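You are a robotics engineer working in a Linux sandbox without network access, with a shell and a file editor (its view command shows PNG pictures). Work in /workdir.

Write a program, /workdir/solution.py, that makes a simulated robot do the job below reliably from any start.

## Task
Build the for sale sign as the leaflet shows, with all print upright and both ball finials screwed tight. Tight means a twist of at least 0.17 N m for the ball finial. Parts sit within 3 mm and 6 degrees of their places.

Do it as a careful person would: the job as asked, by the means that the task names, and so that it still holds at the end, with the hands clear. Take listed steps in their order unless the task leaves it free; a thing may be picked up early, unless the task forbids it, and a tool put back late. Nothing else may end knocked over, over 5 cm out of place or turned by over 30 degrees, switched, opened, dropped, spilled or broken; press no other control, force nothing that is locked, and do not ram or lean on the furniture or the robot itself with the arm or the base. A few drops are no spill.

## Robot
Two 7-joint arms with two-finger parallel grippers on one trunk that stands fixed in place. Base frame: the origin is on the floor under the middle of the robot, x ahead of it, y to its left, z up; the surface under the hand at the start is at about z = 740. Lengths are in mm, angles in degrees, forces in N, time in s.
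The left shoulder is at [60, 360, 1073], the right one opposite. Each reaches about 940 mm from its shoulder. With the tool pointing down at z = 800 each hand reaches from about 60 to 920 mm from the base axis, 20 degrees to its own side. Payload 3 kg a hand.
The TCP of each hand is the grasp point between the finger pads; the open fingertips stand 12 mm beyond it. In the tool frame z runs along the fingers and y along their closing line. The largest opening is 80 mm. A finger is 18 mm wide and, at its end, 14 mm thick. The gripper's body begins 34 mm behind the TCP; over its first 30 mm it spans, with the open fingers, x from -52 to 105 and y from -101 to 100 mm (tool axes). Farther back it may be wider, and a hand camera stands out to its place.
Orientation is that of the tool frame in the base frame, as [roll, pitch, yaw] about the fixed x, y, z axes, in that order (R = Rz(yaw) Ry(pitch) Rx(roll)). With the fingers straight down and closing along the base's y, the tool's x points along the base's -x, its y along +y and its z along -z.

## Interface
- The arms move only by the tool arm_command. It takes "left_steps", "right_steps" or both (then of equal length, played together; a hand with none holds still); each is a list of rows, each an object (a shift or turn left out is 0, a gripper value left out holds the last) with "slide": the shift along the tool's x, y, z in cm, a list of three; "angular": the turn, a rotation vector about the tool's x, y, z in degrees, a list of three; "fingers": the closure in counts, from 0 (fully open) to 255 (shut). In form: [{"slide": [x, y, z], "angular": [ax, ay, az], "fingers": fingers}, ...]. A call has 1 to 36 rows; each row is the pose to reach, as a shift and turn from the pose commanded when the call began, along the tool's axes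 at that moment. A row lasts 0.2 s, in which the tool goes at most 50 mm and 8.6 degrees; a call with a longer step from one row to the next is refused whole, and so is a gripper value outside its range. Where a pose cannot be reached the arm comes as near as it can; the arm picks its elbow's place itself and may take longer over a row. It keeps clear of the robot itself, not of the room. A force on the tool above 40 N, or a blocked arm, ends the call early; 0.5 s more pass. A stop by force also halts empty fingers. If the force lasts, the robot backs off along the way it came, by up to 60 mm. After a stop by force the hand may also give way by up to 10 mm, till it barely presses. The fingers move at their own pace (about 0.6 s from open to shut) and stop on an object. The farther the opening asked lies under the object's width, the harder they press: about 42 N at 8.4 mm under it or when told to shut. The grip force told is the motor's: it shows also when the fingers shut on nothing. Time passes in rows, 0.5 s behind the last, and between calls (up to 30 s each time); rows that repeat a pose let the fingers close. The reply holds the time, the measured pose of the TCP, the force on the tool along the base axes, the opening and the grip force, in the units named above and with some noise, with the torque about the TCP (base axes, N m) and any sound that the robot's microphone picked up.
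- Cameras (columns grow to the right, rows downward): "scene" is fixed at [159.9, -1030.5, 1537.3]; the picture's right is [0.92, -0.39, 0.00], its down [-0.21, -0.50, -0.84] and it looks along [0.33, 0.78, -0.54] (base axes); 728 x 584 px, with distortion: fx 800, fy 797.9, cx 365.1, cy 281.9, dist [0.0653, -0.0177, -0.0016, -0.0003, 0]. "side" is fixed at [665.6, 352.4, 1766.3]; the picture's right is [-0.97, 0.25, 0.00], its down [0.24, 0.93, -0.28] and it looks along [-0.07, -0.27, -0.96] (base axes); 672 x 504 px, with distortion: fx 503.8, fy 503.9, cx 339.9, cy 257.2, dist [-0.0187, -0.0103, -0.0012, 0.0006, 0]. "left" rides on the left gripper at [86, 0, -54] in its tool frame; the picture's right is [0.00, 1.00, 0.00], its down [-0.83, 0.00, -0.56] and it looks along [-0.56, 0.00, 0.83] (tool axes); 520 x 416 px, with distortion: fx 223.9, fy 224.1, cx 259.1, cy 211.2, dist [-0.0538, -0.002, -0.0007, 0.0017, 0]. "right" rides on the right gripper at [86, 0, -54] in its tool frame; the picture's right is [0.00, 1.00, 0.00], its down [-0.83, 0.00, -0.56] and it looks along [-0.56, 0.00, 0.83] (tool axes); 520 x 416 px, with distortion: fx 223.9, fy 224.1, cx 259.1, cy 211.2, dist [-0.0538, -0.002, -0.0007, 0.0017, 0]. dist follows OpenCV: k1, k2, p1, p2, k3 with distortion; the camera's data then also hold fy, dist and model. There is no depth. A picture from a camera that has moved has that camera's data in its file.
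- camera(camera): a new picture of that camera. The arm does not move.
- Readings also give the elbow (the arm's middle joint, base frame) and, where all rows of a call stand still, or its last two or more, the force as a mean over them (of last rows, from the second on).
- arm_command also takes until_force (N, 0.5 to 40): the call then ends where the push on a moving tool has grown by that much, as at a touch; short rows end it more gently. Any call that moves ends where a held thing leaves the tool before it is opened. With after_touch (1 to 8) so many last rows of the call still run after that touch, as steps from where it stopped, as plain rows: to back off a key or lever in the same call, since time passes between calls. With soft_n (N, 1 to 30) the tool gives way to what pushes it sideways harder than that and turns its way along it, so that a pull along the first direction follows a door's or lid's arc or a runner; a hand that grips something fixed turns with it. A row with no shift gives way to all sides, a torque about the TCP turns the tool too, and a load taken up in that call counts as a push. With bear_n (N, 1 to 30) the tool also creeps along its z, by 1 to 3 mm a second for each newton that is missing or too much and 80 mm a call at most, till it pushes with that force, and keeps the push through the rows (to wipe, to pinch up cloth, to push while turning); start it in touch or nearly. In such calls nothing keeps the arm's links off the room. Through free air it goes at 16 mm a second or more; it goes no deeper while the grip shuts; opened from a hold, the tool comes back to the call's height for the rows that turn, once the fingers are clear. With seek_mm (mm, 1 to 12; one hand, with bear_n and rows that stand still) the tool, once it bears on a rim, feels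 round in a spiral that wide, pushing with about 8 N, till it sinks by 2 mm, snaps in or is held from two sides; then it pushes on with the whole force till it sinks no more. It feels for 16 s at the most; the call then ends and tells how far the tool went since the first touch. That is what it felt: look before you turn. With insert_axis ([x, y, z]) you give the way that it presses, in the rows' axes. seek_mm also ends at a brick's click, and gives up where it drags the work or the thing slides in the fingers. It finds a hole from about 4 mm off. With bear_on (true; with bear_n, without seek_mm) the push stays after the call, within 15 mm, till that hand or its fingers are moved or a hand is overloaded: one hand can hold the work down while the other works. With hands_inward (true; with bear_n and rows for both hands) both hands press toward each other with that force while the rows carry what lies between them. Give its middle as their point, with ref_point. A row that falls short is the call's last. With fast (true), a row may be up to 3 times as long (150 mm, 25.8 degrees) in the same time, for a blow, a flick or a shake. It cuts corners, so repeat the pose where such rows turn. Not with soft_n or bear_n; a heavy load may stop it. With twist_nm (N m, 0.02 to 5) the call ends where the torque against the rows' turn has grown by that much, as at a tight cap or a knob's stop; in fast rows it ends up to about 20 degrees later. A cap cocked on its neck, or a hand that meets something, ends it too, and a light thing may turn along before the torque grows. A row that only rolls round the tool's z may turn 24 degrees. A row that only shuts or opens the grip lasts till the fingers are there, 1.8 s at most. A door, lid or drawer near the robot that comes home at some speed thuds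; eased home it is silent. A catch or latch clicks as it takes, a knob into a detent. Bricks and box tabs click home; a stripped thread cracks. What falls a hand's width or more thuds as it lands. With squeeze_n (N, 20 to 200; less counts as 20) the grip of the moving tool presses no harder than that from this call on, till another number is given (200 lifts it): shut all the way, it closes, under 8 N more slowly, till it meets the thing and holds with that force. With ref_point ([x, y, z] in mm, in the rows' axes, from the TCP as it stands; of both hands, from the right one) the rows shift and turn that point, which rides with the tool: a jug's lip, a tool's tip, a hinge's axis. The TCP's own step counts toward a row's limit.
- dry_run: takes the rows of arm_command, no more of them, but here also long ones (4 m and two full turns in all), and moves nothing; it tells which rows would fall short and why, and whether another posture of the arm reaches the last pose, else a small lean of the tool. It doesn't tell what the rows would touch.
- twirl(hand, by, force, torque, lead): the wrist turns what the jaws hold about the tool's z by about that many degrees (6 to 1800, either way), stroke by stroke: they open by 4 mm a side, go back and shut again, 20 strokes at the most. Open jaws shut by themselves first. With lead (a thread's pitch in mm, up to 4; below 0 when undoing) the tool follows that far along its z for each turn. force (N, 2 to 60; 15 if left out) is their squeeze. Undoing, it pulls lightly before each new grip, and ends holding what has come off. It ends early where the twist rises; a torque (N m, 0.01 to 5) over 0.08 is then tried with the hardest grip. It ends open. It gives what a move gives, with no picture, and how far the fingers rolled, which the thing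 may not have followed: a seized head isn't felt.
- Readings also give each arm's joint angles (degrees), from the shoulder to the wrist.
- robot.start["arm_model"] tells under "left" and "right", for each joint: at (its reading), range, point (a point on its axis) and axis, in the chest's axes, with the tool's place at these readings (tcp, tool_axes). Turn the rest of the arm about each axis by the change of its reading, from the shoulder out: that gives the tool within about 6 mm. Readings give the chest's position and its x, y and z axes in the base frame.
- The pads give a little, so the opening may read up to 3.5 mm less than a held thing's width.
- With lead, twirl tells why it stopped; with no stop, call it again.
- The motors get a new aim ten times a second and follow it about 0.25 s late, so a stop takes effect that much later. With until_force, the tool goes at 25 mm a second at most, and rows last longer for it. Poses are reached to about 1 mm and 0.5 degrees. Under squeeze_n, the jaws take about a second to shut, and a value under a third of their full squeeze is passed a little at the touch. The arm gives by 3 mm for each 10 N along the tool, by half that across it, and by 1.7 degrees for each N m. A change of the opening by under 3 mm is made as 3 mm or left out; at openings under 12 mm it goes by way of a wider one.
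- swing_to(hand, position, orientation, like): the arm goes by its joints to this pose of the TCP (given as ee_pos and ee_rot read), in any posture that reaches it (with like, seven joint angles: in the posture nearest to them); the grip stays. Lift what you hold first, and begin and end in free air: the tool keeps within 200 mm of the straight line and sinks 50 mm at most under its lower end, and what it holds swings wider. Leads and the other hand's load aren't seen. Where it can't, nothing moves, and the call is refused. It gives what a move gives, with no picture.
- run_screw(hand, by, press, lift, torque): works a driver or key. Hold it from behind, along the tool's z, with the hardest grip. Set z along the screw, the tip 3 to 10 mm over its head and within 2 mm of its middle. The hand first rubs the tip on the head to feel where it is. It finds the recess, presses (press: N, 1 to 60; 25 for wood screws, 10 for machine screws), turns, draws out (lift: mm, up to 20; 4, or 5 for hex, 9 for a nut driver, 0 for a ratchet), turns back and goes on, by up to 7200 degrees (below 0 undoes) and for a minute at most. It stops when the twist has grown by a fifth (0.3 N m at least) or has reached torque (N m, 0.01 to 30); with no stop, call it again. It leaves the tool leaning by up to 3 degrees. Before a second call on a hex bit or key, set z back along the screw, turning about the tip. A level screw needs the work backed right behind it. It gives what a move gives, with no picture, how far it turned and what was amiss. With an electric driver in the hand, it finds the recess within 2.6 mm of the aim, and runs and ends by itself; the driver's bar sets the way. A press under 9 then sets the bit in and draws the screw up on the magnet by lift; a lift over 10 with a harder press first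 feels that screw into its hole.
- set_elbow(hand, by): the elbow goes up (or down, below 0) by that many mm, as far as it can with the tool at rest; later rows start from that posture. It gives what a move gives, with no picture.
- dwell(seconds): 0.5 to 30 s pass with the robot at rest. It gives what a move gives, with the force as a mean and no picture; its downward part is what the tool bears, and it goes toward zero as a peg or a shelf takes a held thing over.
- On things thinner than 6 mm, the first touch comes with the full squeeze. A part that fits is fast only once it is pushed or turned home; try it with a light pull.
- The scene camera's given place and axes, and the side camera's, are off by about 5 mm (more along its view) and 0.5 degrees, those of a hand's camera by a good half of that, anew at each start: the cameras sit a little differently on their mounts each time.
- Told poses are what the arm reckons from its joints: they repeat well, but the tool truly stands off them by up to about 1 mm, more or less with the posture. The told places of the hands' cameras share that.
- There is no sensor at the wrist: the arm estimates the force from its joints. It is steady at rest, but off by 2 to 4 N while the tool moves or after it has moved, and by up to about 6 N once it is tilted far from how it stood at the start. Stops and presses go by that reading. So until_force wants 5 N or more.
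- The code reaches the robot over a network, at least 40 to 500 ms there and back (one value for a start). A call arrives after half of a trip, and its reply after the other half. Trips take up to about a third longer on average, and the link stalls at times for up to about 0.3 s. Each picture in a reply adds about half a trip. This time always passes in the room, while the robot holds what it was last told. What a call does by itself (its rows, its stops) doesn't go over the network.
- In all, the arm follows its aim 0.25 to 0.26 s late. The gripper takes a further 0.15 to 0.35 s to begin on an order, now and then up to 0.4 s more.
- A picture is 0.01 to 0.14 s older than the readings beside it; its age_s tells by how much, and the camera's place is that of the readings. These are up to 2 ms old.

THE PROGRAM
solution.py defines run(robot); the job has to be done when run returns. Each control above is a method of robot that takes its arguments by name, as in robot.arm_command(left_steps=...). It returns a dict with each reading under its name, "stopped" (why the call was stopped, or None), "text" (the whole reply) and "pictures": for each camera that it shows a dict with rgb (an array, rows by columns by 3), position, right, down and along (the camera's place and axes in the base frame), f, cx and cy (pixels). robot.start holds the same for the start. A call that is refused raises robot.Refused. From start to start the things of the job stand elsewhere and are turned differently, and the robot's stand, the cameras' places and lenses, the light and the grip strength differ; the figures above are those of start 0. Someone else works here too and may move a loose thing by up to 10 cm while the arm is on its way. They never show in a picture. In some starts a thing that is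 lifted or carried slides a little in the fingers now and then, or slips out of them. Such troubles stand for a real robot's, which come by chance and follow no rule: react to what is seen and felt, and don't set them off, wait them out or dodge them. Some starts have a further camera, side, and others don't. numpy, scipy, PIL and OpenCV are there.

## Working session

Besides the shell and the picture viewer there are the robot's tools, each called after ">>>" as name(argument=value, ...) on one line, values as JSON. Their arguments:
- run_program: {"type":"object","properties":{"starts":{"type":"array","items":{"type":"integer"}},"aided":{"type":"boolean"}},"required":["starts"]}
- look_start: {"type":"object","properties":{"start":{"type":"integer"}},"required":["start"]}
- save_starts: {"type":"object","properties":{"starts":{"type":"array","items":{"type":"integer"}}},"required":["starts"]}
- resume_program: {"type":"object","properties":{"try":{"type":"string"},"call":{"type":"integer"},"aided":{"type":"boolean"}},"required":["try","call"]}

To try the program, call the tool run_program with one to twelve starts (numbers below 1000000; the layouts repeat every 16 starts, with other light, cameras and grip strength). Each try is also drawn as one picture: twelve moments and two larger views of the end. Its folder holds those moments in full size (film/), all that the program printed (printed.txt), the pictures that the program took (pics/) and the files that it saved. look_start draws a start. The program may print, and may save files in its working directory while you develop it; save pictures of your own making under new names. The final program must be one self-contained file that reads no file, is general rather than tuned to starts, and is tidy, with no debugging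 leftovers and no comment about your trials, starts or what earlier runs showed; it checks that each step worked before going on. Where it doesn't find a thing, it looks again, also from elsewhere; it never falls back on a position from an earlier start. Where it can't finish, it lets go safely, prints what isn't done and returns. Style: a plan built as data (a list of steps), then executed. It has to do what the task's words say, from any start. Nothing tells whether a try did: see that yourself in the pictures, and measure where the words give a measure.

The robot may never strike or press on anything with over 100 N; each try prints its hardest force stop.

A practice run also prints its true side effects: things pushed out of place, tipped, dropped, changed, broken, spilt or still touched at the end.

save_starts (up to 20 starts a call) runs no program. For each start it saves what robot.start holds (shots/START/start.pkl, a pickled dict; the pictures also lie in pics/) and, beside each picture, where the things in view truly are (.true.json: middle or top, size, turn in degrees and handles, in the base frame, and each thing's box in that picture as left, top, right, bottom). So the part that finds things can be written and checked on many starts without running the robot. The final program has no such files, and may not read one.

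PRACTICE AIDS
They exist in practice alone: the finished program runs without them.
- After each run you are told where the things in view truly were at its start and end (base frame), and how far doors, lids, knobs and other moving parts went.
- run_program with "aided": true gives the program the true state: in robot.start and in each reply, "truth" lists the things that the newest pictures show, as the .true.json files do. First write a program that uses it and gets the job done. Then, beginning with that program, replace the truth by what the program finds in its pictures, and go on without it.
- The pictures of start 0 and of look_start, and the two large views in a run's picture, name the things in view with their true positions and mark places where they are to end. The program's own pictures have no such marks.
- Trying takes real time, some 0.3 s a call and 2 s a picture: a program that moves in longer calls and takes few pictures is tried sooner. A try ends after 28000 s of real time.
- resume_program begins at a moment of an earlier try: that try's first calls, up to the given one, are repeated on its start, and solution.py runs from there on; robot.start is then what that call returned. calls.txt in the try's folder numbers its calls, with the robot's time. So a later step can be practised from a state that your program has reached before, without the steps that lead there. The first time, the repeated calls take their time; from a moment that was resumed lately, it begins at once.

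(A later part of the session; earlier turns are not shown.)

```bash
cd /workdir && ls -t dev tmp | head -90 | tr '\n' ' '; echo; cat dev/rv.py dev/tr.py dev/gz.py dev/gf.sh dev/sm.sh dev/tk.sh dev/lg.sh; ls runs | tr '\n' ' '
```

```text
tmp: s.png sol_keep.py sol_018.py a.txt b.txt p7.txt p8.txt o1.txt a.py o2.txt cal_016_start3.pkl cal_016_start0.pkl cal_016_start1.pkl c.py b.py pa.txt pb.txt old1 col.pkl s16.png s2.png a.png top.png b.png scene3.png scene2.png scene1.png scene0.png  dev: tk.sh gf.sh gz.py p1.py ih.py tr.py gp.py ed.py rv.py ld.py sm.sh hook.py g1.py c6.py c5.py t15.py lg.sh r1.py f4.py f3.py f2.py f1.py c4.py c3.py c2.py vd.py build.sh t12.py c1.py sheet2.py p3.py v1.py p2.py reach.py m6.py m5.py test11.py topview.py lib2.py truth.py lib1.py tk.py m4.py m3.py x1.npy m2.py x0.npy m1.py meas.py lib0.py geo.py sheet.py 
exec(open('/workdir/dev/ld.py').read())
from sheet2 import sheet
def stream(p):
    f=open(p,'rb')
    while True:
        try: yield pickle.load(f)
        except Exception: return
def rundir(run): return glob.glob(f'/workdir/runs/{run}')[0]
def pics(run,a=0,b=10**9): return [c for c in stream(f'{rundir(run)}/pics.pkl') if a<=c['n']<=b]
def tool_of(c):
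    s=c['side'];return pose(c['last'][s+'_ee_pos'],Rotation.from_euler('xyz',c['last'][s+'_ee_rot'],degrees=True).as_matrix())
def blinds_of(c):
    if 'blinds' in c: return c['blinds']
    t=tool_of(c);return np.concatenate([(t@hand_boxes(c['last'][c['side']+'_opening']))[:6],[t@PALM]])
def view_of(c,S): return View(c,c['side'],tool_of(c),S.mounts,blinds_of(c),S.boxes(),c.get('tone'))
K0=pose((86.1,0,-53.65),turn('y',-34.21)@turn('z',90))
def calibrated(run,fresh=False):
    p=f'/workdir/tmp/cal_{run}.pkl'
    if fresh or not os.path.exists(p):
        P=[c for c in pics(run,0,70) if c['last'][c['side']+'_opening']>79][:18];S=Scene({'left':K0.copy(),'right':K0.copy()});V=[view_of(c,S) for c in P]
        S.survey(V,'base');ok=S.calibrate(V);pickle.dump((S.mounts,S.base.pose,ok),open(p,'wb'))
    return pickle.load(open(p,'rb'))
def scene_of(c,M=None):
    S=Scene(dict(M or c['mounts']));S.held=None
    for t,(name,p,fitted,held),st in zip(S.things,c['belief'],c['steps']):
        t.pose,t.fitted=p,fitted
        if st!=(): t.steps=(PLAN[st],)
        if held: S.held=t
        if held or fitted: t.holder=None
    return S
def draw(v,things,k=1,col=(255,0,255)):
    im=cv2.resize(v.rgb.clip(0,255).astype(np.uint8),None,fx=k,fy=k,interpolation=cv2.INTER_CUBIC)
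    for b in things:
        c=carry(b,CORNERS)
        for i in range(8):
            for j in (1,2,4):
                if i&j==0:
                    p=(v.project(c[i]+np.linspace(0,1,9)[:,None]*(c[i|j]-c[i]))+.5)*k-.5
                    if abs(p).max()<1500*k: cv2.polylines(im,[(p*16).astype(np.int32)],False,col,1,cv2.LINE_AA,4)
    return im
def dots(v,outs,k=2,crop=None):
    im=draw(v,[],k)
    for o in outs:
        if o.view is v:
            for p,c in zip(o.pixels,o.contrast(np.zeros(1))[:,0]): cv2.circle(im,tuple(((p+.5)*k-.5).round().astype(int).tolist()),1,(0,255,0) if c>.3 else (255,0,0) if c<-.1 else (255,255,0),-1)
    return im if crop is None else cut(im,v,crop,k)
def cut(im,v,centre,k,w=520,h=416):
    p=(v.project(np.array(centre,float))*k).astype(int);x=int(np.clip(p[0]-w//2,0,im.shape[1]-w));y=int(np.clip(p[1]-h//2,0,im.shape[0]-h));return im[y:y+h,x:x+w].copy()
def show(run,ns,path='/workdir/tmp/s.png',cols=3,boxes=True):
    ims=[]
    for c in stream(f'{rundir(run)}/pics.pkl'):
        if c['n'] in ns:
            S=scene_of(c);im=draw(view_of(c,S),S.boxes()) if boxes else c['rgb'].copy();cv2.putText(im,f'#{c["n"]}',(4,14),0,.5,(255,255,255));ims.append(im)
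    sheet(ims,cols,path)
def true_of(c,name):
    return [t for t in c['truth'] or [] if NAMES.get(t['name'])==name]
# tr.py RUN name:n ... : traces from the tour views before call n
exec(open('/workdir/dev/rv.py').read())
def backs(run,M):
    A=pics(run,0,80);first=next(c for c in A if c['belief'][-1][1] is not None);S=scene_of(first,M)
    S.note_backdrops([view_of(c,S) for c in A if c['n']<first['n']]);return S.backdrops
if __name__=='__main__':
  run=sys.argv[1];M=calibrated(run)[0] if run<'017' else None;B=backs(run,M)
  for a in sys.argv[2:]:
    name,n=a.split(':');n=int(n);P=[c for c in pics(run,n-60,n) if tool_of(c)[2,3]>1075 and c['last'][c['side']+'_opening']>79][-12:];S=scene_of(P[-1],M);S.backdrops=B
    part=next((t for t in S.named(name) if t.pose is None),S.named(name)[0]);part.pose=None
    last=[p for c in pics(run,0,n) for t,(nm,p,*_) in zip(S.things,c['belief']) if t is part and p is not None][-1]
    V=[view_of(c,S) for c in P];t0=time.time();VERB[0]=1;S.traces(part,V,last)
    print('    TRUE',{(tuple(t['centre']),t['tilt']) for c in P for t in true_of(c,name)},round(time.time()-t0),'s')
# replay of gauges against the truth
exec(open('/workdir/dev/rv.py').read())
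YAW="yaw"
def pairs(run):
    prev=None
    for c in stream(f'{rundir(run)}/pics.pkl'):
        held=[b for b in c['belief'] if b[3]]
        if held and prev and prev['n']==c['n']-1 and prev['side']!=c['side'] and np.linalg.norm(tool_of(c)[:3,3]-held[0][1][:3,3])<160: yield prev,c
        prev=c
def err(c,part,at):
    t=true_of(c,part.name);mid=(at@part.kind.centre)[:3,3]
    if not t: return None
    t=min(t,key=lambda t:np.linalg.norm(t['centre']-mid));return (mid-t['centre']),np.degrees(np.arccos(at[2,2].clip(-1,1)))-t['tilt']
if __name__=='__main__':
  only=sys.argv[1]
  for run in sys.argv[2:]:
    M=calibrated(run)[0] if run<'017' else None
    for a,c in pairs(run):
        S=scene_of(c,M);part=S.held;e=err(c,part,part.pose)
        if only not in('all',part.name) or e is None or abs(e[1])>12 or abs(e[0]).max()>8: continue
        V=[view_of(x,S) for x in(a,c)];tool=tool_of(c)
        if tool[2,3]<1100:
            S.align(V,part.boxes())
        o=[]
        for W in (V,):
            m=S.in_hand(part,W,tool,c['last'][c['side']+'_opening']);d,t=err(c,part,m.pose);o.append(f'{d@tool[:3,:3]} t{t:.0f} r{rotvec((inv(tool)@m.motion@tool)[:3,:3])[1]:.0f} s{m.score():.2f} sup{m.support:.2f} dyaw{(yaw_of(m.pose)-true_of(c,part.name)[0][YAW]+90)%180-90:.1f}')
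        print(run[4:],c['n'],part.name,e[0]@tool[:3,:3],'|',' | '.join(o),flush=True)
sed 's/ dyaw.*//; s/start//' | awk -v L=${1:-1.6} '{s=$0; sub(/.*\| \[/,"",s); sub(/\].*/,"",s); n=split(s,v," "); m=0; for(i=1;i<=n;i++){a=v[i]<0?-v[i]:v[i]; if(a>m)m=a}; if(m>L) print; else c++} END{print c" good"}'
#!/bin/bash
# sm.sh run [from to]: decisions only
awk -v a=${2:-0} -v b=${3:-99999} '{ if (match($0,/^  #[0-9]+/)) n=substr($0,4,RLENGTH-3)+0; if (n>=a && n<=b) { if ($0 !~ /^  #/) print n, $0; else if ($0 ~ /HELD|TRUE|left the tool|thud|click|crack|blocked|force above|short/) print $0 } }' runs/$1/log.txt | sed -e 's/arm_c //' -e "s/{'until_force': \([0-9]*\)}/u\1/" -e 's/np.float[0-9]*//g' -e 's/array//g' -e 's/  */ /g' -e 's/\[ /[/g' | grep -Ev "${X:-xxxx}" | cut -c1-${W:-200}
#!/bin/bash
# tk.sh RUN...: one line for each take: grip, pokes, result
for r in "$@"; do echo == $r; dev/sm.sh $r | awk '/TAKE/{if(l)print l; l=$1" "$3" "$4" "$5" "$6" "$7" "$8; if(match($0,/tilt [0-9]+/)) l=l" "substr($0,RSTART,RLENGTH);p=0} /MOVE/{l=l" >"$3$4$5} /poke/{l=l"p"} / sink/{l=l" s"$4} /seated/{l=l" ok?"} /TROUBLE|HITCH/{l=l" !"$1} END{print l}' | tr -d "(',"| grep -E "${G:-.}" | cut -c1-130; done
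#!/bin/bash
# lg.sh run from to : calls from..to without idle lines
awk -v a=$2 -v b=${3:-99999} '{ if (match($0,/^  #[0-9]+/)) n=substr($0,4,RLENGTH-3)+0; if (n>=a && n<=b) print }' runs/$1/log.txt | grep -Ev "camera (left|right)$" | sed -e 's/arm_c //' -e "s/{'until_force': \([0-9]*\)}/u\1/" -e 's/stopped in row \([0-9]*\) ([a-z]* hand)/@\1/' -e 's/\.[0-9],/,/g' -e 's/  */ /g' | cut -c1-${W:-220}
002_start1 003_start0 004_start0 005_start0 006_start2 006_start5 007_start10 007_start13 007_start14 007_start2 007_start4 007_start5 007_start7 007_start8 008_start0 009_start0 010_start0 011_start0 011_start7 012_start16 012_start17 012_start19 012_start22 012_start24 012_start25 012_start27 012_start28 012_start31 013_start32 013_start34 013_start35 013_start41 014_start48 014_start50 014_start51 014_start56 014_start57 014_start60 015_start0 016_start0 016_start1 016_start3 017_start64 017_start65 017_start66 017_start67 017_start68 017_start69 017_start70 017_start71 018_start72 018_start73 018_start74 018_start75 018_start76 018_start77 018_start78 019_start78 020_start78 021_start78 022_start78 023_start78 024_start75 025_start78 
```

```bash
cd /workdir && cat dev/ld.py dev/ih.py; diff solution.py tmp/sol_018.py | head -60; ls -t tmp/*.py | head; grep -n "twirl\|squeeze" tmp/sol_keep.py | head; cat runs/025_start78/printed.txt | cut -c1-250 | head -40
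```

```text
import os;os.environ.setdefault('OMP_NUM_THREADS','1')
import sys,pickle,glob,time;sys.path.insert(0,'/workdir/dev')
for f in sorted(glob.glob('/workdir/src/*.py')): exec(compile(open(f).read(),f,'exec'))
from truth import TRUTH
np.set_printoptions(suppress=True,precision=1,linewidth=200)
VERB=[0]
def log(*a):
    if VERB[0]: print(*a,flush=True)
def compare(*a): pass
NAMES={'sign base':'base','phone strip':'strip','for sale panel':'panel','open house plate':'plate','green feature tile':'green tile','teal feature tile':'teal tile','orange feature tile':'orange tile','grooved post':'post','top rail':'rail','card holder':'holder','business card pack':'pack','desk pen':'pen','ball finial':'finial'}
def true_scene(T,S=None):
    S=S or Scene({})
    for t in T:
        if t['name'] not in NAMES: continue
        n=NAMES[t['name']];k=KINDS[n];x,y,z=t['centre'];th=next(m for m in S.named(n) if m.pose is None)
        if n=='finial' and t['tilt']>45: th.pose=k.resting(turn('z',t['yaw'])@turn('y',90),x,y)
        else: th.pose=flat(x,y,TABLE if n in('base','rail','holder','pack') and t['foot_top_z'][0]<742 else t['foot_top_z'][0],t['yaw'])
    g=lambda n:[t for t in S.named(n) if t.pose is not None]
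    if g('strip') and g('panel'):
        a,b=g('strip')[0].pose[:3,3],g('panel')[0].pose[:3,3];S.named('rack')[0].pose=flat(*(a-(b-a)/2)[:2],TABLE,yaw_of(g('strip')[0].pose))
    if g('pen') and g('post'): S.named('stand')[0].pose=flat(*g('pen')[0].pose[:2,3],TABLE,yaw_of(g('post')[0].pose))
    for rod,x in zip(S.named('rod'),RODS): rod.pose=S.base.pose@pose((x,40,16))
    return S
def start_of(L): return pickle.load(open(f'/workdir/shots/{L}/start.pkl','rb'))
def chains_of(L):
    st=start_of(L);return {s:Chain(st,s) for s in('left','right')}
# ih.py RUN n... : pictures with the believed outline of the held part (or a named part)
exec(open('/workdir/dev/rv.py').read())
run=sys.argv[1];ns=[int(a) for a in sys.argv[2:] if a.isdigit()];nm=[a for a in sys.argv[2:] if not a.isdigit()];ims=[];k=int(os.environ.get('K',3))
for c in pics(run,min(ns),max(ns)):
    if c['n'] in ns:
        S=scene_of(c);v=view_of(c,S);p=next(t for t in S.named(*nm) if t.pose is not None) if nm else S.held
        if os.environ.get('A','1')=='1': S.anchor(v,p.boxes())
        ims.append(cut(dots(v,S.match(p,[v],np.ones(6)).outlines(),k),v,p.middle(),k,400,320));print(c['n'],c['side'],p.middle(),[(t['centre'],t['tilt'],t['yaw']) for t in true_of(c,p.name)])
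sheet(ims,min(len(ims),int(os.environ.get('C',4))),'/workdir/tmp/s.png')
tmp/sol_keep.py
tmp/sol_018.py
tmp/a.py
tmp/c.py
tmp/b.py
2381:            reply = self.robot.twirl(hand=side, by=1800, force=20, torque=TIGHT, lead=THREAD)
[134.0]
[(23.5, 0.23), (23.5, 0.13), (23.5, 0.14), (23.5, 0.04), (23.5, 0.16), (23.5, 0.19), (23.5, 0.05), (23.5, -0.03), (23.5, 0.03), (23.5, -0.04), (23.5, -0.1), (23.5, 0.11), (23.1, 0.09), (23.1, 0.13), (23.1, -0.03), (23.5, 0.22), (23.5, 0.02), (23.5, 0
6 ([134.0], None, [])
6 ([134.0], None, [])
23 ([132.0], None, [])
23 ([132.0], None, [])
23 ([132.0], None, [])
25 ([131.0], None, [])
25 ([131.0], None, [])
row 1 steps farther than a row can; nothing moved
```

```bash
cd /workdir && cat src/e_views.py; ls runs/025_start78 runs/024_start75
```

```text
# ---------------------------------------------------------------- pictures

PALM = box((-15, 13), (-104, 104), (-70, -34))
PAD_CORNER = (9.0, 48.75, -4.8)        # of an open finger, on the camera's side
TABLE_SPOTS = np.array(list(itertools.product(range(330, 900, 8), range(-560, 560, 8), [TABLE])))

# A colour is a range in each of four tones. These are logarithms, measured against the table top.
Colour = namedtuple("Colour", "red blue light cool", defaults=[(-9, 9)] * 4)
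COLOURS = {
    "foreign": Colour(red=(0.06, 9)),
    "wood": Colour(red=(0.05, 0.21), blue=(-0.3, -0.06), light=(-1.2, 9)),
    "black": Colour(red=(-0.28, -0.03), blue=(0.12, 0.4), light=(-9, -0.55)),
    "grey": Colour(red=(-0.22, 0.0), blue=(0.03, 0.38), light=(-1.2, 0.25), cool=(0.2, 9)),
    "white": Colour(red=(-0.22, 0.0), blue=(0.02, 0.38), light=(-0.5, 9), cool=(0.13, 9)),
    "navy": Colour(red=(-0.62, 0.02), blue=(0.36, 9), light=(-9, 0)),
    "red": Colour(red=(0.36, 9), blue=(-0.2, 0.3)),
    "green": Colour(red=(-9, -0.2), blue=(-0.4, 0.08)),
    "teal": Colour(red=(-9, -0.32), blue=(0.1, 0.5)),
    "yellow": Colour(red=(-0.05, 0.16), blue=(-9, -0.4)),
    "gold": Colour(red=(0.02, 0.26), blue=(-1.1, -0.33), light=(-1.4, 9)),
    "orange": Colour(red=(0.22, 0.55), blue=(-9, -0.22)),
}
PRINTED = ("navy", "red", "green", "teal", "yellow", "orange")     # gaps in these are letters and lines
SOFTNESS = Colour(0.05, 0.05, 0.2, 0.06)


def told_pose(picture):
    """The pose of the camera that a picture tells."""
    left, _, right = np.linalg.svd(np.array([picture[key] for key in ("right", "down", "along")]).T)
    return pose(picture["position"], left @ right)


class View:
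    """A picture that a hand took at the pose `tool`. `mounts` holds how each camera sits on its hand.

    The arms' own boxes, `blinds`, are left out. Colours are measured against the table top
    between the `known` things, or, where too little of it is seen, against `table_tone`.
    """

    def __init__(self, picture, side, tool, mounts, blinds, known=NO_BOXES, table_tone=None):
        self.side, self.tool, self.mounts, self.blinds, self.fix = side, tool, mounts, blinds, np.eye(4)
        self.focal = np.array([picture["f"], picture.get("fy", picture["f"])])
        self.centre = np.array([picture["cx"], picture["cy"]])
        self.lens = np.array(picture.get("dist", np.zeros(5)), float)
        self.rgb = cv2.GaussianBlur(picture["rgb"].astype(np.float32), (0, 0), 0.6)
        self.free = 1 - cv2.dilate(self.cover(blinds), np.ones((7, 7)))
        red, green, blue = np.moveaxis(np.log(self.rgb + 8), -1, 0)
        tones = np.dstack([red - green, blue - green, (red + green + blue) / 3, blue - red])
        spots = self.project(TABLE_SPOTS)
        spots = spots[self.sees(spots) & (self.sample(self.cover(known), spots) == 0)]
        self.table_tone = np.median(self.sample(tones, spots), 0) if len(spots) > 150 or table_tone is None else table_tone
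        self.tones = tones - self.table_tone
        self.light = np.ascontiguousarray(self.tones[..., 2])
        self.tones[..., 1] -= 0.2 * self.light.clip(0, 0.35)
        self.tones[..., 3] -= 0.25 * self.light.clip(-0.3, 0.35)
        self.maps = {}

    def camera(self):
        return self.fix @ self.tool @ self.mounts[self.side]

    def eye(self):
        return self.camera()[:3, 3]

    def rays(self, step):
        """The lines of sight of every step-th pixel."""
        rows, columns = np.mgrid[step // 2:self.rgb.shape[0]:step, step // 2:self.rgb.shape[1]:step]
        bent = (np.dstack([columns, rows]) - self.centre) / self.focal
        straight = cv2.undistortPoints(bent.reshape(-1, 1, 2), np.eye(3), self.lens).reshape(bent.shape)
        return unit(np.dstack([straight, np.ones(rows.shape)])) @ self.camera()[:3, :3].T

    def project(self, points):
        """Pixels of points, also well outside the picture."""
        local = (points - self.eye()) @ self.camera()[:3, :3]
        x, y = np.moveaxis(local[..., :2] / np.maximum(local[..., 2:], 1e-3), -1, 0)
        k1, k2, p1, p2, k3 = self.lens
        r2 = np.minimum(x * x + y * y, 3.0)
        gain = 1 + r2 * (k1 + r2 * (k2 + r2 * k3))
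        near = r2 < 3
        bent = np.stack([x * gain + near * (2 * p1 * x * y + p2 * (r2 + 2 * x * x)),
                         y * gain + near * (2 * p2 * x * y + p1 * (r2 + 2 * y * y))], -1)
        return np.clip(bent * self.focal + self.centre, -5000, 5000)

    def sample(self, image, pixels, smooth=cv2.INTER_LINEAR):
        """Values of an image at pixels; 0 outside of it."""
        rows = pixels.reshape(-1, 2).astype(np.float32)
        rows = np.pad(rows, ((0, -len(rows) % 512 or 512), (0, 0))).reshape(-1, 512, 2)
        values = cv2.remap(image, rows, None, smooth).reshape(-1, *image.shape[2:])
        return values[:pixels.size // 2].reshape(pixels.shape[:-1] + image.shape[2:])

    def sees(self, pixels):
        return self.sample(self.free, pixels, cv2.INTER_NEAREST) > 0

    def frames(self, pixels):
        return ((pixels > 4) & (pixels < np.array(self.rgb.shape[1::-1]) - 5)).all(-1)

    def colour(self, name):
        """How much each pixel is of a colour, from 0 to 1."""
        if name not in self.maps:
            low, high = np.array(COLOURS[name], np.float32).T
            inside = np.minimum(self.tones - low, high - self.tones) / np.float32(SOFTNESS)
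            tint = (inside.min(-1) / 2 + 0.5).clip(0, 1)
            self.maps[name] = cv2.morphologyEx(tint, cv2.MORPH_CLOSE, np.ones((5, 5))) if name in PRINTED else tint
        return self.maps[name]

    def cover(self, boxes):
        """The pixels that boxes take up."""
        mask = np.zeros(self.rgb.shape[:2], np.uint8)
        for one in boxes:
            corners = carry(one, CORNERS)
            points = corners[:, None] + np.linspace(0, 0.5, 5)[:, None, None, None] * (corners - corners[:, None])
            points = points[(points - self.eye()) @ self.camera()[:3, 2] > 5]
            if len(points):
                cv2.fillConvexPoly(mask, cv2.convexHull(self.project(points).round().astype(np.int32)), 1)
        return mask


def mount_error(views):
    """By how much a camera sits off its mount, told by where it sees the rims of the open fingers' black pads."""
    along = np.linspace(2.5, 13, 8)[:, None]
    rim = np.vstack([along * (0, 0, 1), along * (-1, 0, 0)]) + PAD_CORNER
    finger, pad = (np.vstack([rim + (0, off, 0), (rim + (0, off, 0)) * (1, -1, 1)]) for off in (0.7, -0.7))
    grid = np.array(list(itertools.product(np.linspace(-1, 1, 15), repeat=3))) * (7, 7, 12)
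    grid, best = grid @ views[0].mounts[views[0].side][:3, :3].T, np.zeros(3)
    for span in (1, 0.25, 0.06):
        shifts, score = best + span * grid, 0.0
        for view in views:
            light, dark = (view.sample(view.rgb.mean(-1), view.project(carry(view.tool, points - shifts[:, None])))
                           for points in (finger, pad))
            score += ((light - dark) / (light + dark + 20)).sum(1)
        best = shifts[score.argmax()]
    return best
runs/024_start75:
calls.txt
film
film.png
pics
printed.txt
solution.py

runs/025_start78:
calls.txt
film
film.png
pics
printed.txt
solution.py
```

```bash
cd /workdir && for r in 022_start78 023_start78 024_start75; do echo == $r; tail -n 32 runs/$r/solution.py | cut -c1-220; cut -c1-330 runs/$r/printed.txt | head -24; done
```

```text
== 022_start78
import numpy as np
def run(robot):
    st=robot.start
    side=min(('left','right'),key=lambda s:st[s+'_ee_pos'][2])
    def cmd(rows,**k):
        r=robot.arm_command(**{side+'_steps':rows},**k);return r
    z0=st[side+'_ee_pos'][2]
    def to(z):
        d=robot.dwell(seconds=0.5)[side+'_ee_pos'][2]-z
        return cmd([{'slide':[0,0,d/10]}]*2)
    for lim in (6,9,12,15,18,22,26,30):
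        cmd([{'fingers':130}]);to(z0+9);r0=cmd([{'fingers':255}])
        r=cmd([{'slide':[0,0,0.1*k]} for k in range(1,13)],until_force=lim)
        print(lim,r0[side+'_opening'],'went',round(r0[side+'_ee_pos'][2]-r[side+'_ee_pos'][2],1),'F',r0[side+'_wrist_force'][2],r[side+'_wrist_force'][2],r['stopped'] and r['stopped'][:30])
    cmd([{'fingers':130}]);to(z0+9);r0=cmd([{'fingers':255}])
    for k in range(8):
        r=cmd([{'slide':[0,0,0.15]}]);print(round(r0[side+'_ee_pos'][2]-r[side+'_ee_pos'][2],1),r[side+'_wrist_force'][2],end=' | ')
    cmd([{'fingers':130}])
6 23.1 went 0.0 F -0.2 -0.2 stopped in row 5 (right hand):
9 23.1 went 0.0 F -0.1 -0.2 stopped in row 7 (right hand):
12 23.1 went 0.0 F -0.2 -0.3 stopped in row 8 (right hand):
15 23.1 went 1.0 F -0.4 0.1 stopped in row 10 (right hand)
18 23.1 went 1.0 F 0.1 0.7 stopped in row 12 (right hand)
22 23.1 went 0.8 F 0.0 19.6 None
26 23.1 went 0.5 F 0.8 22.6 None
30 23.1 went 0.0 F 0.5 22.6 None
0.0 5.5 | 0.0 8.9 | 0.0 9.8 | 0.0 13.7 | 0.0 15.2 | 0.0 19.2 | 0.0 19.9 | 0.0 23.8 | 
== 023_start78
import numpy as np
def run(robot):
    st=robot.start
    side=min(('left','right'),key=lambda s:st[s+'_ee_pos'][2])
    print(st['text'][-700:])
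    def yaw():
        r=robot.camera(camera=side)
        return [t['yaw'] for t in r['truth'] if 'finial' in t['name'] and t['centre'][2]>900]
    for force in (20,60):
      for tq in (0.1,0.14,0.18,0.22,0.26,0.3,0.35,0.4):
        r=robot.twirl(hand=side,by=120,force=force,torque=tq)
        print(force,tq,[l for l in r['text'].split('\n') if l.startswith(('fingers','strokes','stopped'))],r[side+'_ee_pos'],yaw())
    print(r['text'][-300:])
left_ft_torque: [-0.06, -0.2, 0.0]
left_opening: 38.1
left_gripper_force: 0.1
left_joint angles: [-42.9, -34.9, 1.2, 147.7, 0.6, 67.1, 2.8]
left_elbow: [-21.8, 282.0, 1379.1]
right_ee_pos: [721.3, -212.7, 917.9]
right_ee_rot: [180.0, -0.2, -63.1]
right_wrist_force: [1.8, -0.9, -0.4]
right_mean force: [1.78, -0.92, -0.46]
right_ft_torque: [0.1, -0.01, -0.01]
right_opening: 37.1
right_gripper_force: 0.1
right_joint angles: [-5.2, 33.6, 20.8, 96.2, -14.5, 52.8, -95.7]
right_elbow: [300.8, -352.9, 1292.9]
chest position: [-0.0, 0.1, 1073.0]
chest axes: [[1.0, 0.0, 0.0], [0.0, 1.0, 0.0], [0.0, 0.0, 1.0]]
fingers rolled: 440.0
strokes: 9
stopped: the twist at the wrist rose to the torque asked for
20 0.1 ['fingers rolled: 0.0', 'strokes: 2', 'stopped: the twist at the wrist rose to the torque asked for'] [721.4, -213.0, 917.9] [134.0]
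20 0.14 ['fingers rolled: 0.0', 'strokes: 2', 'stopped: the twist at the wrist rose to the torque asked for'] [721.5, -213.2, 918.0] [134.0]
20 0.18 ['fingers rolled: 23.0', 'strokes: 2', 'stopped: the twist at the wrist rose to the torque asked for'] [721.6, -212.9, 918.1] [135.0]
20 0.22 ['fingers rolled: 120.0', 'strokes: 3'] [721.0, -212.9, 918.0] [134.0]
20 0.26 ['fingers rolled: 120.0', 'strokes: 3'] [721.4, -213.6, 918.0] [134.0]
== 024_start75
import numpy as np
def run(robot):
    st=robot.start
    side=min(('left','right'),key=lambda s:st[s+'_ee_pos'][2])
    def yaw():
        r=robot.camera(camera=side)
        return [t['yaw'] for t in r['truth'] if 'finial' in t['name'] and t['centre'][2]>900]
    print(yaw())
    def tw(**k):
        r=robot.twirl(hand=side,**k)
        print(k,[l[:40] for l in r['text'].split('\n') if l.startswith(('fingers','strokes','stopped')) or 'sound' in l or 'crack' in l],yaw())
    for tq in (0.3,0.35,0.4,0.5,0.6): tw(by=120,force=60,torque=tq)
    tw(by=-90,force=60)
    for tq in (0.1,0.14,0.18,0.22,0.26,0.3): tw(by=160,force=20,torque=tq)
[-54.0]
{'by': 120, 'force': 60, 'torque': 0.3} ['fingers rolled: 63.0', 'strokes: 3', 'stopped: the twist at the wrist rose to '] [-57.0]
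{'by': 120, 'force': 60, 'torque': 0.35} ['fingers rolled: 120.0', 'strokes: 2'] [-57.0]
{'by': 120, 'force': 60, 'torque': 0.4} ['fingers rolled: 120.0', 'strokes: 2'] [-57.0]
{'by': 120, 'force': 60, 'torque': 0.5} ['fingers rolled: 120.0', 'strokes: 3'] [-59.0]
{'by': 120, 'force': 60, 'torque': 0.6} ['fingers rolled: 120.0', 'strokes: 2'] [-59.0]
{'by': -90, 'force': 60} ['fingers rolled: -31.0', 'strokes: 2', 'stopped: it turns too hard, or the strok'] [-59.0]
{'by': 160, 'force': 20, 'torque': 0.1} ['fingers rolled: 0.0', 'strokes: 2', 'stopped: the twist at the wrist rose to '] [-59.0]
{'by': 160, 'force': 20, 'torque': 0.14} ['fingers rolled: 0.0', 'strokes: 2', 'stopped: the twist at the wrist rose to '] [-58.0]
{'by': 160, 'force': 20, 'torque': 0.18} ['fingers rolled: 0.0', 'strokes: 2', 'stopped: the twist at the wrist rose to '] [-59.0]
{'by': 160, 'force': 20, 'torque': 0.22} ['fingers rolled: 160.0', 'strokes: 2'] [-59.0]
{'by': 160, 'force': 20, 'torque': 0.26} ['fingers rolled: 160.0', 'strokes: 3'] [-59.0]
{'by': 160, 'force': 20, 'torque': 0.3} ['fingers rolled: 160.0', 'strokes: 2'] [-59.0]
```

```bash
cd /workdir && tail -n 34 runs/025_start78/solution.py | cut -c1-240; cat runs/025_start78/printed.txt | cut -c1-200 | tail -8; tail -5 runs/025_start78/calls.txt | cut -c1-200
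```

```text
import numpy as np
def run(robot):
    st=robot.start
    side=min(('left','right'),key=lambda s:st[s+'_ee_pos'][2])
    def yaw():
        r=robot.camera(camera=side)
        return [t['yaw'] for t in r['truth'] if 'finial' in t['name'] and t['centre'][2]>900]
    def cmd(rows,**k):
        r=robot.arm_command(**{side+'_steps':rows},**k);return r
    def stroke(step,total,**k):
        cmd([{'fingers':255}])
        n=round(total/step)
        r=cmd([{'angular':[0,0,step*i]} for i in range(1,n+1)],**k)
        t=r[side+'_ft_torque'][2]
        cmd([{'fingers':130}]);cmd([{'angular':[0,0,-step*n*i/5]} for i in range(1,6)])
        return yaw(),r['stopped'],[l for l in r['text'].split('\n') if 'sound' in l]
    print(yaw())
    cmd([{'fingers':255}]);out=[]
    for i in range(36):
        r=cmd([{'angular':[0,0,2]}]);out.append((r[side+'_opening'],r[side+'_ft_torque'][2]))
    print(out)
    cmd([{'fingers':130}]);cmd([{'angular':[0,0,-72*i/5]} for i in range(1,6)])
    for step,k in ((6,{}),(6,{}),(23,{}),(23,{}),(23,{}),(25,{'fast':True}),(25,{'fast':True})):
        print(step,stroke(step,95,**k))
    try:
        for _ in range(3): print(50,stroke(50,100,fast=True))
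    except robot.Refused as e: print(e)
6 ([134.0], None, [])
6 ([134.0], None, [])
23 ([132.0], None, [])
23 ([132.0], None, [])
23 ([132.0], None, [])
25 ([131.0], None, [])
25 ([131.0], None, [])
row 1 steps farther than a row can; nothing moved
412 988.1 s arm_command
413 989.2 s arm_command
414 990.9 s arm_command
415 991.1 s camera
416 992.5 s arm_command
```

```bash
cd /workdir && for r in 018_start72 018_start73 018_start75 018_start78; do echo == $r; n=$(dev/sm.sh $r | grep "TAKE pen" | head -1 | cut -d' ' -f1); X="anchor|lookout" W=150 dev/sm.sh $r $n 9999 | head -24; done
```

```text
== 018_start72
909 TAKE pen right 0 w 11.0 [0. -0. 100.] z [0. 0. -1.] tilt 0
916 sighted [-0. 0.1] -0.0 s 0.61 0.8 rival 0.59
922 MOVE ('seat', 0, 0, None)
 #928 camera left HELD pen tool[-0.2 -0.4 0.5] dz -0.0 dtilt -0 dyaw 0.0
 #929 camera right HELD pen tool[0.2 0.6 -0. ] dz -0.0 dtilt -0 dyaw 0.0
929 gauge [1.2 0.3 0.6] [0.2 -1.8 0. ] s 0.49 0.85 0.55
 #931 camera left TRUE post [0.1 -1.5 -0.5] dtilt -0 dyaw 1 HELD pen tool[-0.9 -0.6 -0.4] dz 1.1 dtilt 2 dyaw 0.0 TRUE finial [0.1 -1.5 -0.5] dtilt -0
 #932 camera right HELD pen tool[0.5 0.1 -1.1] dz 1.1 dtilt 2 dyaw 0.0
932 gauge [-0. 0.1 -0. ] [0.2 -0.3 0. ] s 0.47 0.84 0.55
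936 poke [0. 0.] 0.0 foot [0.7 0.4 -5.5] -5.4
 #937 camera left HELD pen tool[-1. -0.7 0.8] dz 0.5 dtilt 2 dyaw 0.0
 #938 camera right HELD pen tool[0.9 1. -0.4] dz 0.5 dtilt 2 dyaw 0.0
938 gauge [-0.5 -0.1 -0. ] [-0.2 0.7 -0. ] s 0.51 0.92 0.6
938 poke [0. 0.] 0.0 foot [-0.4 0.9 -5.4] -5.3
940 sink left -0.6 height 0.0
945 seated pen [-0.2 0.8 -0.2] 0.4 s 0.49 0.77 near 0.55 0.55
958 seated plate [-0.1 0.2 -0.6] 0.4 s 0.8 0.94 near 0.88 0.88
958 seated orange tile [0.2 -0.5 0.2] 0.2 s 0.83 0.94 near 0.86 0.86
958 seated teal tile [0.2 -0.4 0.2] 0.1 s 0.87 0.94 near 0.85 0.85
958 seated green tile [-0.2 -0. 0.1] 0.1 s 0.94 0.97 near 0.76 0.76
958 seated pack [-0.2 -0. 0.1] 0.2 s 0.91 1.0 near 0.95 0.95
958 seated pen [0.1 0.7 -0.2] 0.6 s 0.49 0.78 near 0.66 0.66
== 018_start73
735 TAKE pen right 0 w 11.0 [0. -0. 110.] z [0. 0. -1.] tilt 0
742 sighted [0. -0.5] 0.0 s 0.63 0.69 rival 0.69
748 MOVE ('seat', 0, 0, None)
 #754 camera left HELD pen tool[0.5 -0.4 -0.1] dz -0.2 dtilt -0 dyaw 0.0
 #755 camera right HELD pen tool[-0.6 -0.2 0.2] dz -0.2 dtilt -0 dyaw 0.0
755 gauge [-0.6 0.1 2.5] [-0. 0.4 -0. ] s 0.41 0.98 0.63
 #757 camera left HELD pen tool[-1.4 0.2 -2.1] dz 2.5 dtilt -0 dyaw 0.0
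 #758 camera right HELD pen tool[0.1 -0.1 -2.5] dz 2.5 dtilt -0 dyaw 0.0
758 gauge [0.2 -0. -0.1] [-0. -0.2 -0. ] s 0.45 0.96 0.64
762 poke [0. 0.] 0.0 foot [-0.7 0.8 -5. ] -5.0
 #763 camera left HELD pen tool[-0.8 0.8 -1.9] dz 2.0 dtilt -0 dyaw 0.0
 #764 camera right HELD pen tool[-0.5 -0.5 -2. ] dz 2.0 dtilt -0 dyaw 0.0
764 gauge [-0.3 -0. 0.3] [-0. 0.3 -0. ] s 0.5 0.97 0.67
764 poke [0. 0.] 0.0 foot [-0.9 0.9 -5.3] -5.3
766 sink left -2.5 height 0.0
771 seated pen [-0.3 -0.1 -0.1] 0.4 s 0.46 0.8 near 0.56 0.56
785 seated plate [-0.3 0.4 -0.8] 0.2 s 0.86 1.0 near 0.95 0.95
785 seated orange tile [-0.1 -0. -0. ] 0.1 s 0.81 0.92 near 0.81 0.81
785 seated teal tile [0.1 -0.1 -0.1] 0.1 s 0.87 1.0 near 0.8 0.8
785 seated green tile [0.2 0.7 -0.5] 2.4 s 0.89 0.97 near 0.66 0.76
785 seated pack [-0.5 -0.2 -0.4] 0.2 s 0.92 1.0 near 0.95 0.95
785 seated pen [0.9 -0.3 -3.5] 1.3 s 0.67 0.75 near 0.4 0.54
798 seated pen [-0.3 -0.1 -3.4] 1.3 s 0.82 0.75 near 0.39 0.52
798 TROUBLE a part has not stayed in its seat
== 018_start75
787 TAKE pen right 0 w 11.0 [0. -0. 110.] z [0. 0. -1.] tilt 0
794 sighted [0. 0.4] 0.0 s 0.49 0.68 rival 0.52
800 MOVE ('seat', 0, 0, None)
 #806 camera left HELD pen tool[0.7 0.3 -0. ] dz -0.2 dtilt -0 dyaw 0.0
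 #807 camera right HELD pen tool[0.3 0.7 0.2] dz -0.2 dtilt -0 dyaw 0.0
807 gauge [-0.6 -0.2 2. ] [-0.1 -0.2 0. ] s 0.55 0.92 0.56
 #809 camera left HELD pen tool[1.2 -2.1 0.2] dz 2.1 dtilt -0 dyaw 0.0
 #810 camera right HELD pen tool[1.1 0.4 -2.1] dz 2.1 dtilt -0 dyaw 0.0
810 gauge [-0.1 -0.2 -0. ] [-0.2 0.4 0. ] s 0.59 0.93 0.58
814 poke [0. 0.] 0.0 foot [-0.4 -0.3 -5.2] -5.2
 #815 camera left HELD pen tool[1. -2. -0.6] dz 2.2 dtilt -0 dyaw 0.0
 #816 camera right HELD pen tool[0.3 0.6 -2.2] dz 2.2 dtilt -0 dyaw 0.0
816 gauge [-0.5 -0.1 -0.2] [-0.2 0.3 0. ] s 0.65 0.99 0.65
816 poke [0. 0.] 0.0 foot [-0.3 -0.9 -5. ] -5.0
818 sink left -1.9 height 0.0
823 seated pen [0.1 -0.2 -0.1] 0.4 s 0.78 0.91 near 0.7 0.7
837 seated plate [0.1 -0.1 -0.8] 0.3 s 0.92 0.97 near 0.94 0.94
837 seated orange tile [0.1 0. 0. ] 0.1 s 0.84 0.97 near 0.87 0.87
837 seated teal tile [-0. 0. -0.] 0.0 s 0.88 0.9 near 0.8 0.8
837 seated green tile [0.1 -0.1 -0.1] 0.0 s 0.9 0.94 near 0.79 0.79
837 seated pack [0.3 -0.4 -0.4] 0.2 s 0.92 1.0 near 0.95 0.95
837 seated pen [0.4 1.6 -3.5] 2.0 s 0.72 0.85 near 0.5 0.64
849 seated pen [0.3 -0.1 -3.1] 1.3 s 0.84 0.87 near 0.5 0.65
849 TROUBLE a part has not stayed in its seat
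== 018_start78
774 TAKE pen right 0 w 11.0 [0. -0. 100.] z [0. 0. -1.] tilt 0
781 sighted [0. 0.2] 0.0 s 0.39 0.6 rival 0.49
787 MOVE ('seat', 0, 0, None)
 #793 camera left HELD pen tool[-0. -0.5 -0.3] dz 0.6 dtilt -0 dyaw 0.0
 #794 camera right HELD pen tool[0.1 -0.1 -0.6] dz 0.6 dtilt -0 dyaw 0.0
794 gauge [0.5 0.3 0.3] [0.3 -0.4 -0. ] s 0.49 0.93 0.61
 #796 camera left TRUE post [0.9 -1.6 -0.5] dtilt -0 dyaw -1 HELD pen tool[-0.2 -0.3 -0.9] dz 0.6 dtilt 1 dyaw 0.0
 #797 camera right HELD pen tool[0. -0.7 -0.6] dz 0.6 dtilt 1 dyaw 0.0
797 gauge [-0.6 0.1 0.3] [0.1 -0.4 0. ] s 0.48 0.92 0.6
801 poke [0. 0.] 0.0 foot [0.3 0.7 -5.4] -5.3
 #802 camera left HELD pen tool[-0.9 -0.9 0.4] dz 0.4 dtilt 1 dyaw 0.0
 #803 camera right HELD pen tool[1.2 0.2 -0.4] dz 0.4 dtilt 1 dyaw 0.0
803 gauge [-0.5 0. -0.4] [-0. 0.8 0. ] s 0.57 0.93 0.64
803 poke [0. 0.] 0.0 foot [1.3 0.3 -5. ] -4.9
805 sink left -0.3 height 0.0
810 seated pen [0.8 -0.6 -2.4] 1.6 s 0.67 0.92 near 0.61 0.72
824 seated pen [-0.4 -0.4 -3.3] 0.4 s 0.82 0.69 near 0.43 0.53
824 TROUBLE the pen does not sit in its seat
853 follow base ((0.59), (0.88), ([1.3, 0.3]))
853 follow rack ((0.82), (0.93), ([-0.2, 0.3]))
853 follow stand ((0.65), (0.98), ([0.9, 1.8]))
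853 traces pen [(([640.8, -259.5, 801.6]), 0.54), (([279.3, 579.9, 761.8]), 0.51), (([639. , -258.7, 801.7]), 0.5)]
865 seated pen [0.1 -0.4 -3.3] 1.2 s 0.82 0.82 near 0.47 0.58
865 identify pen 0.74 [((0.82), (0.61))]
```

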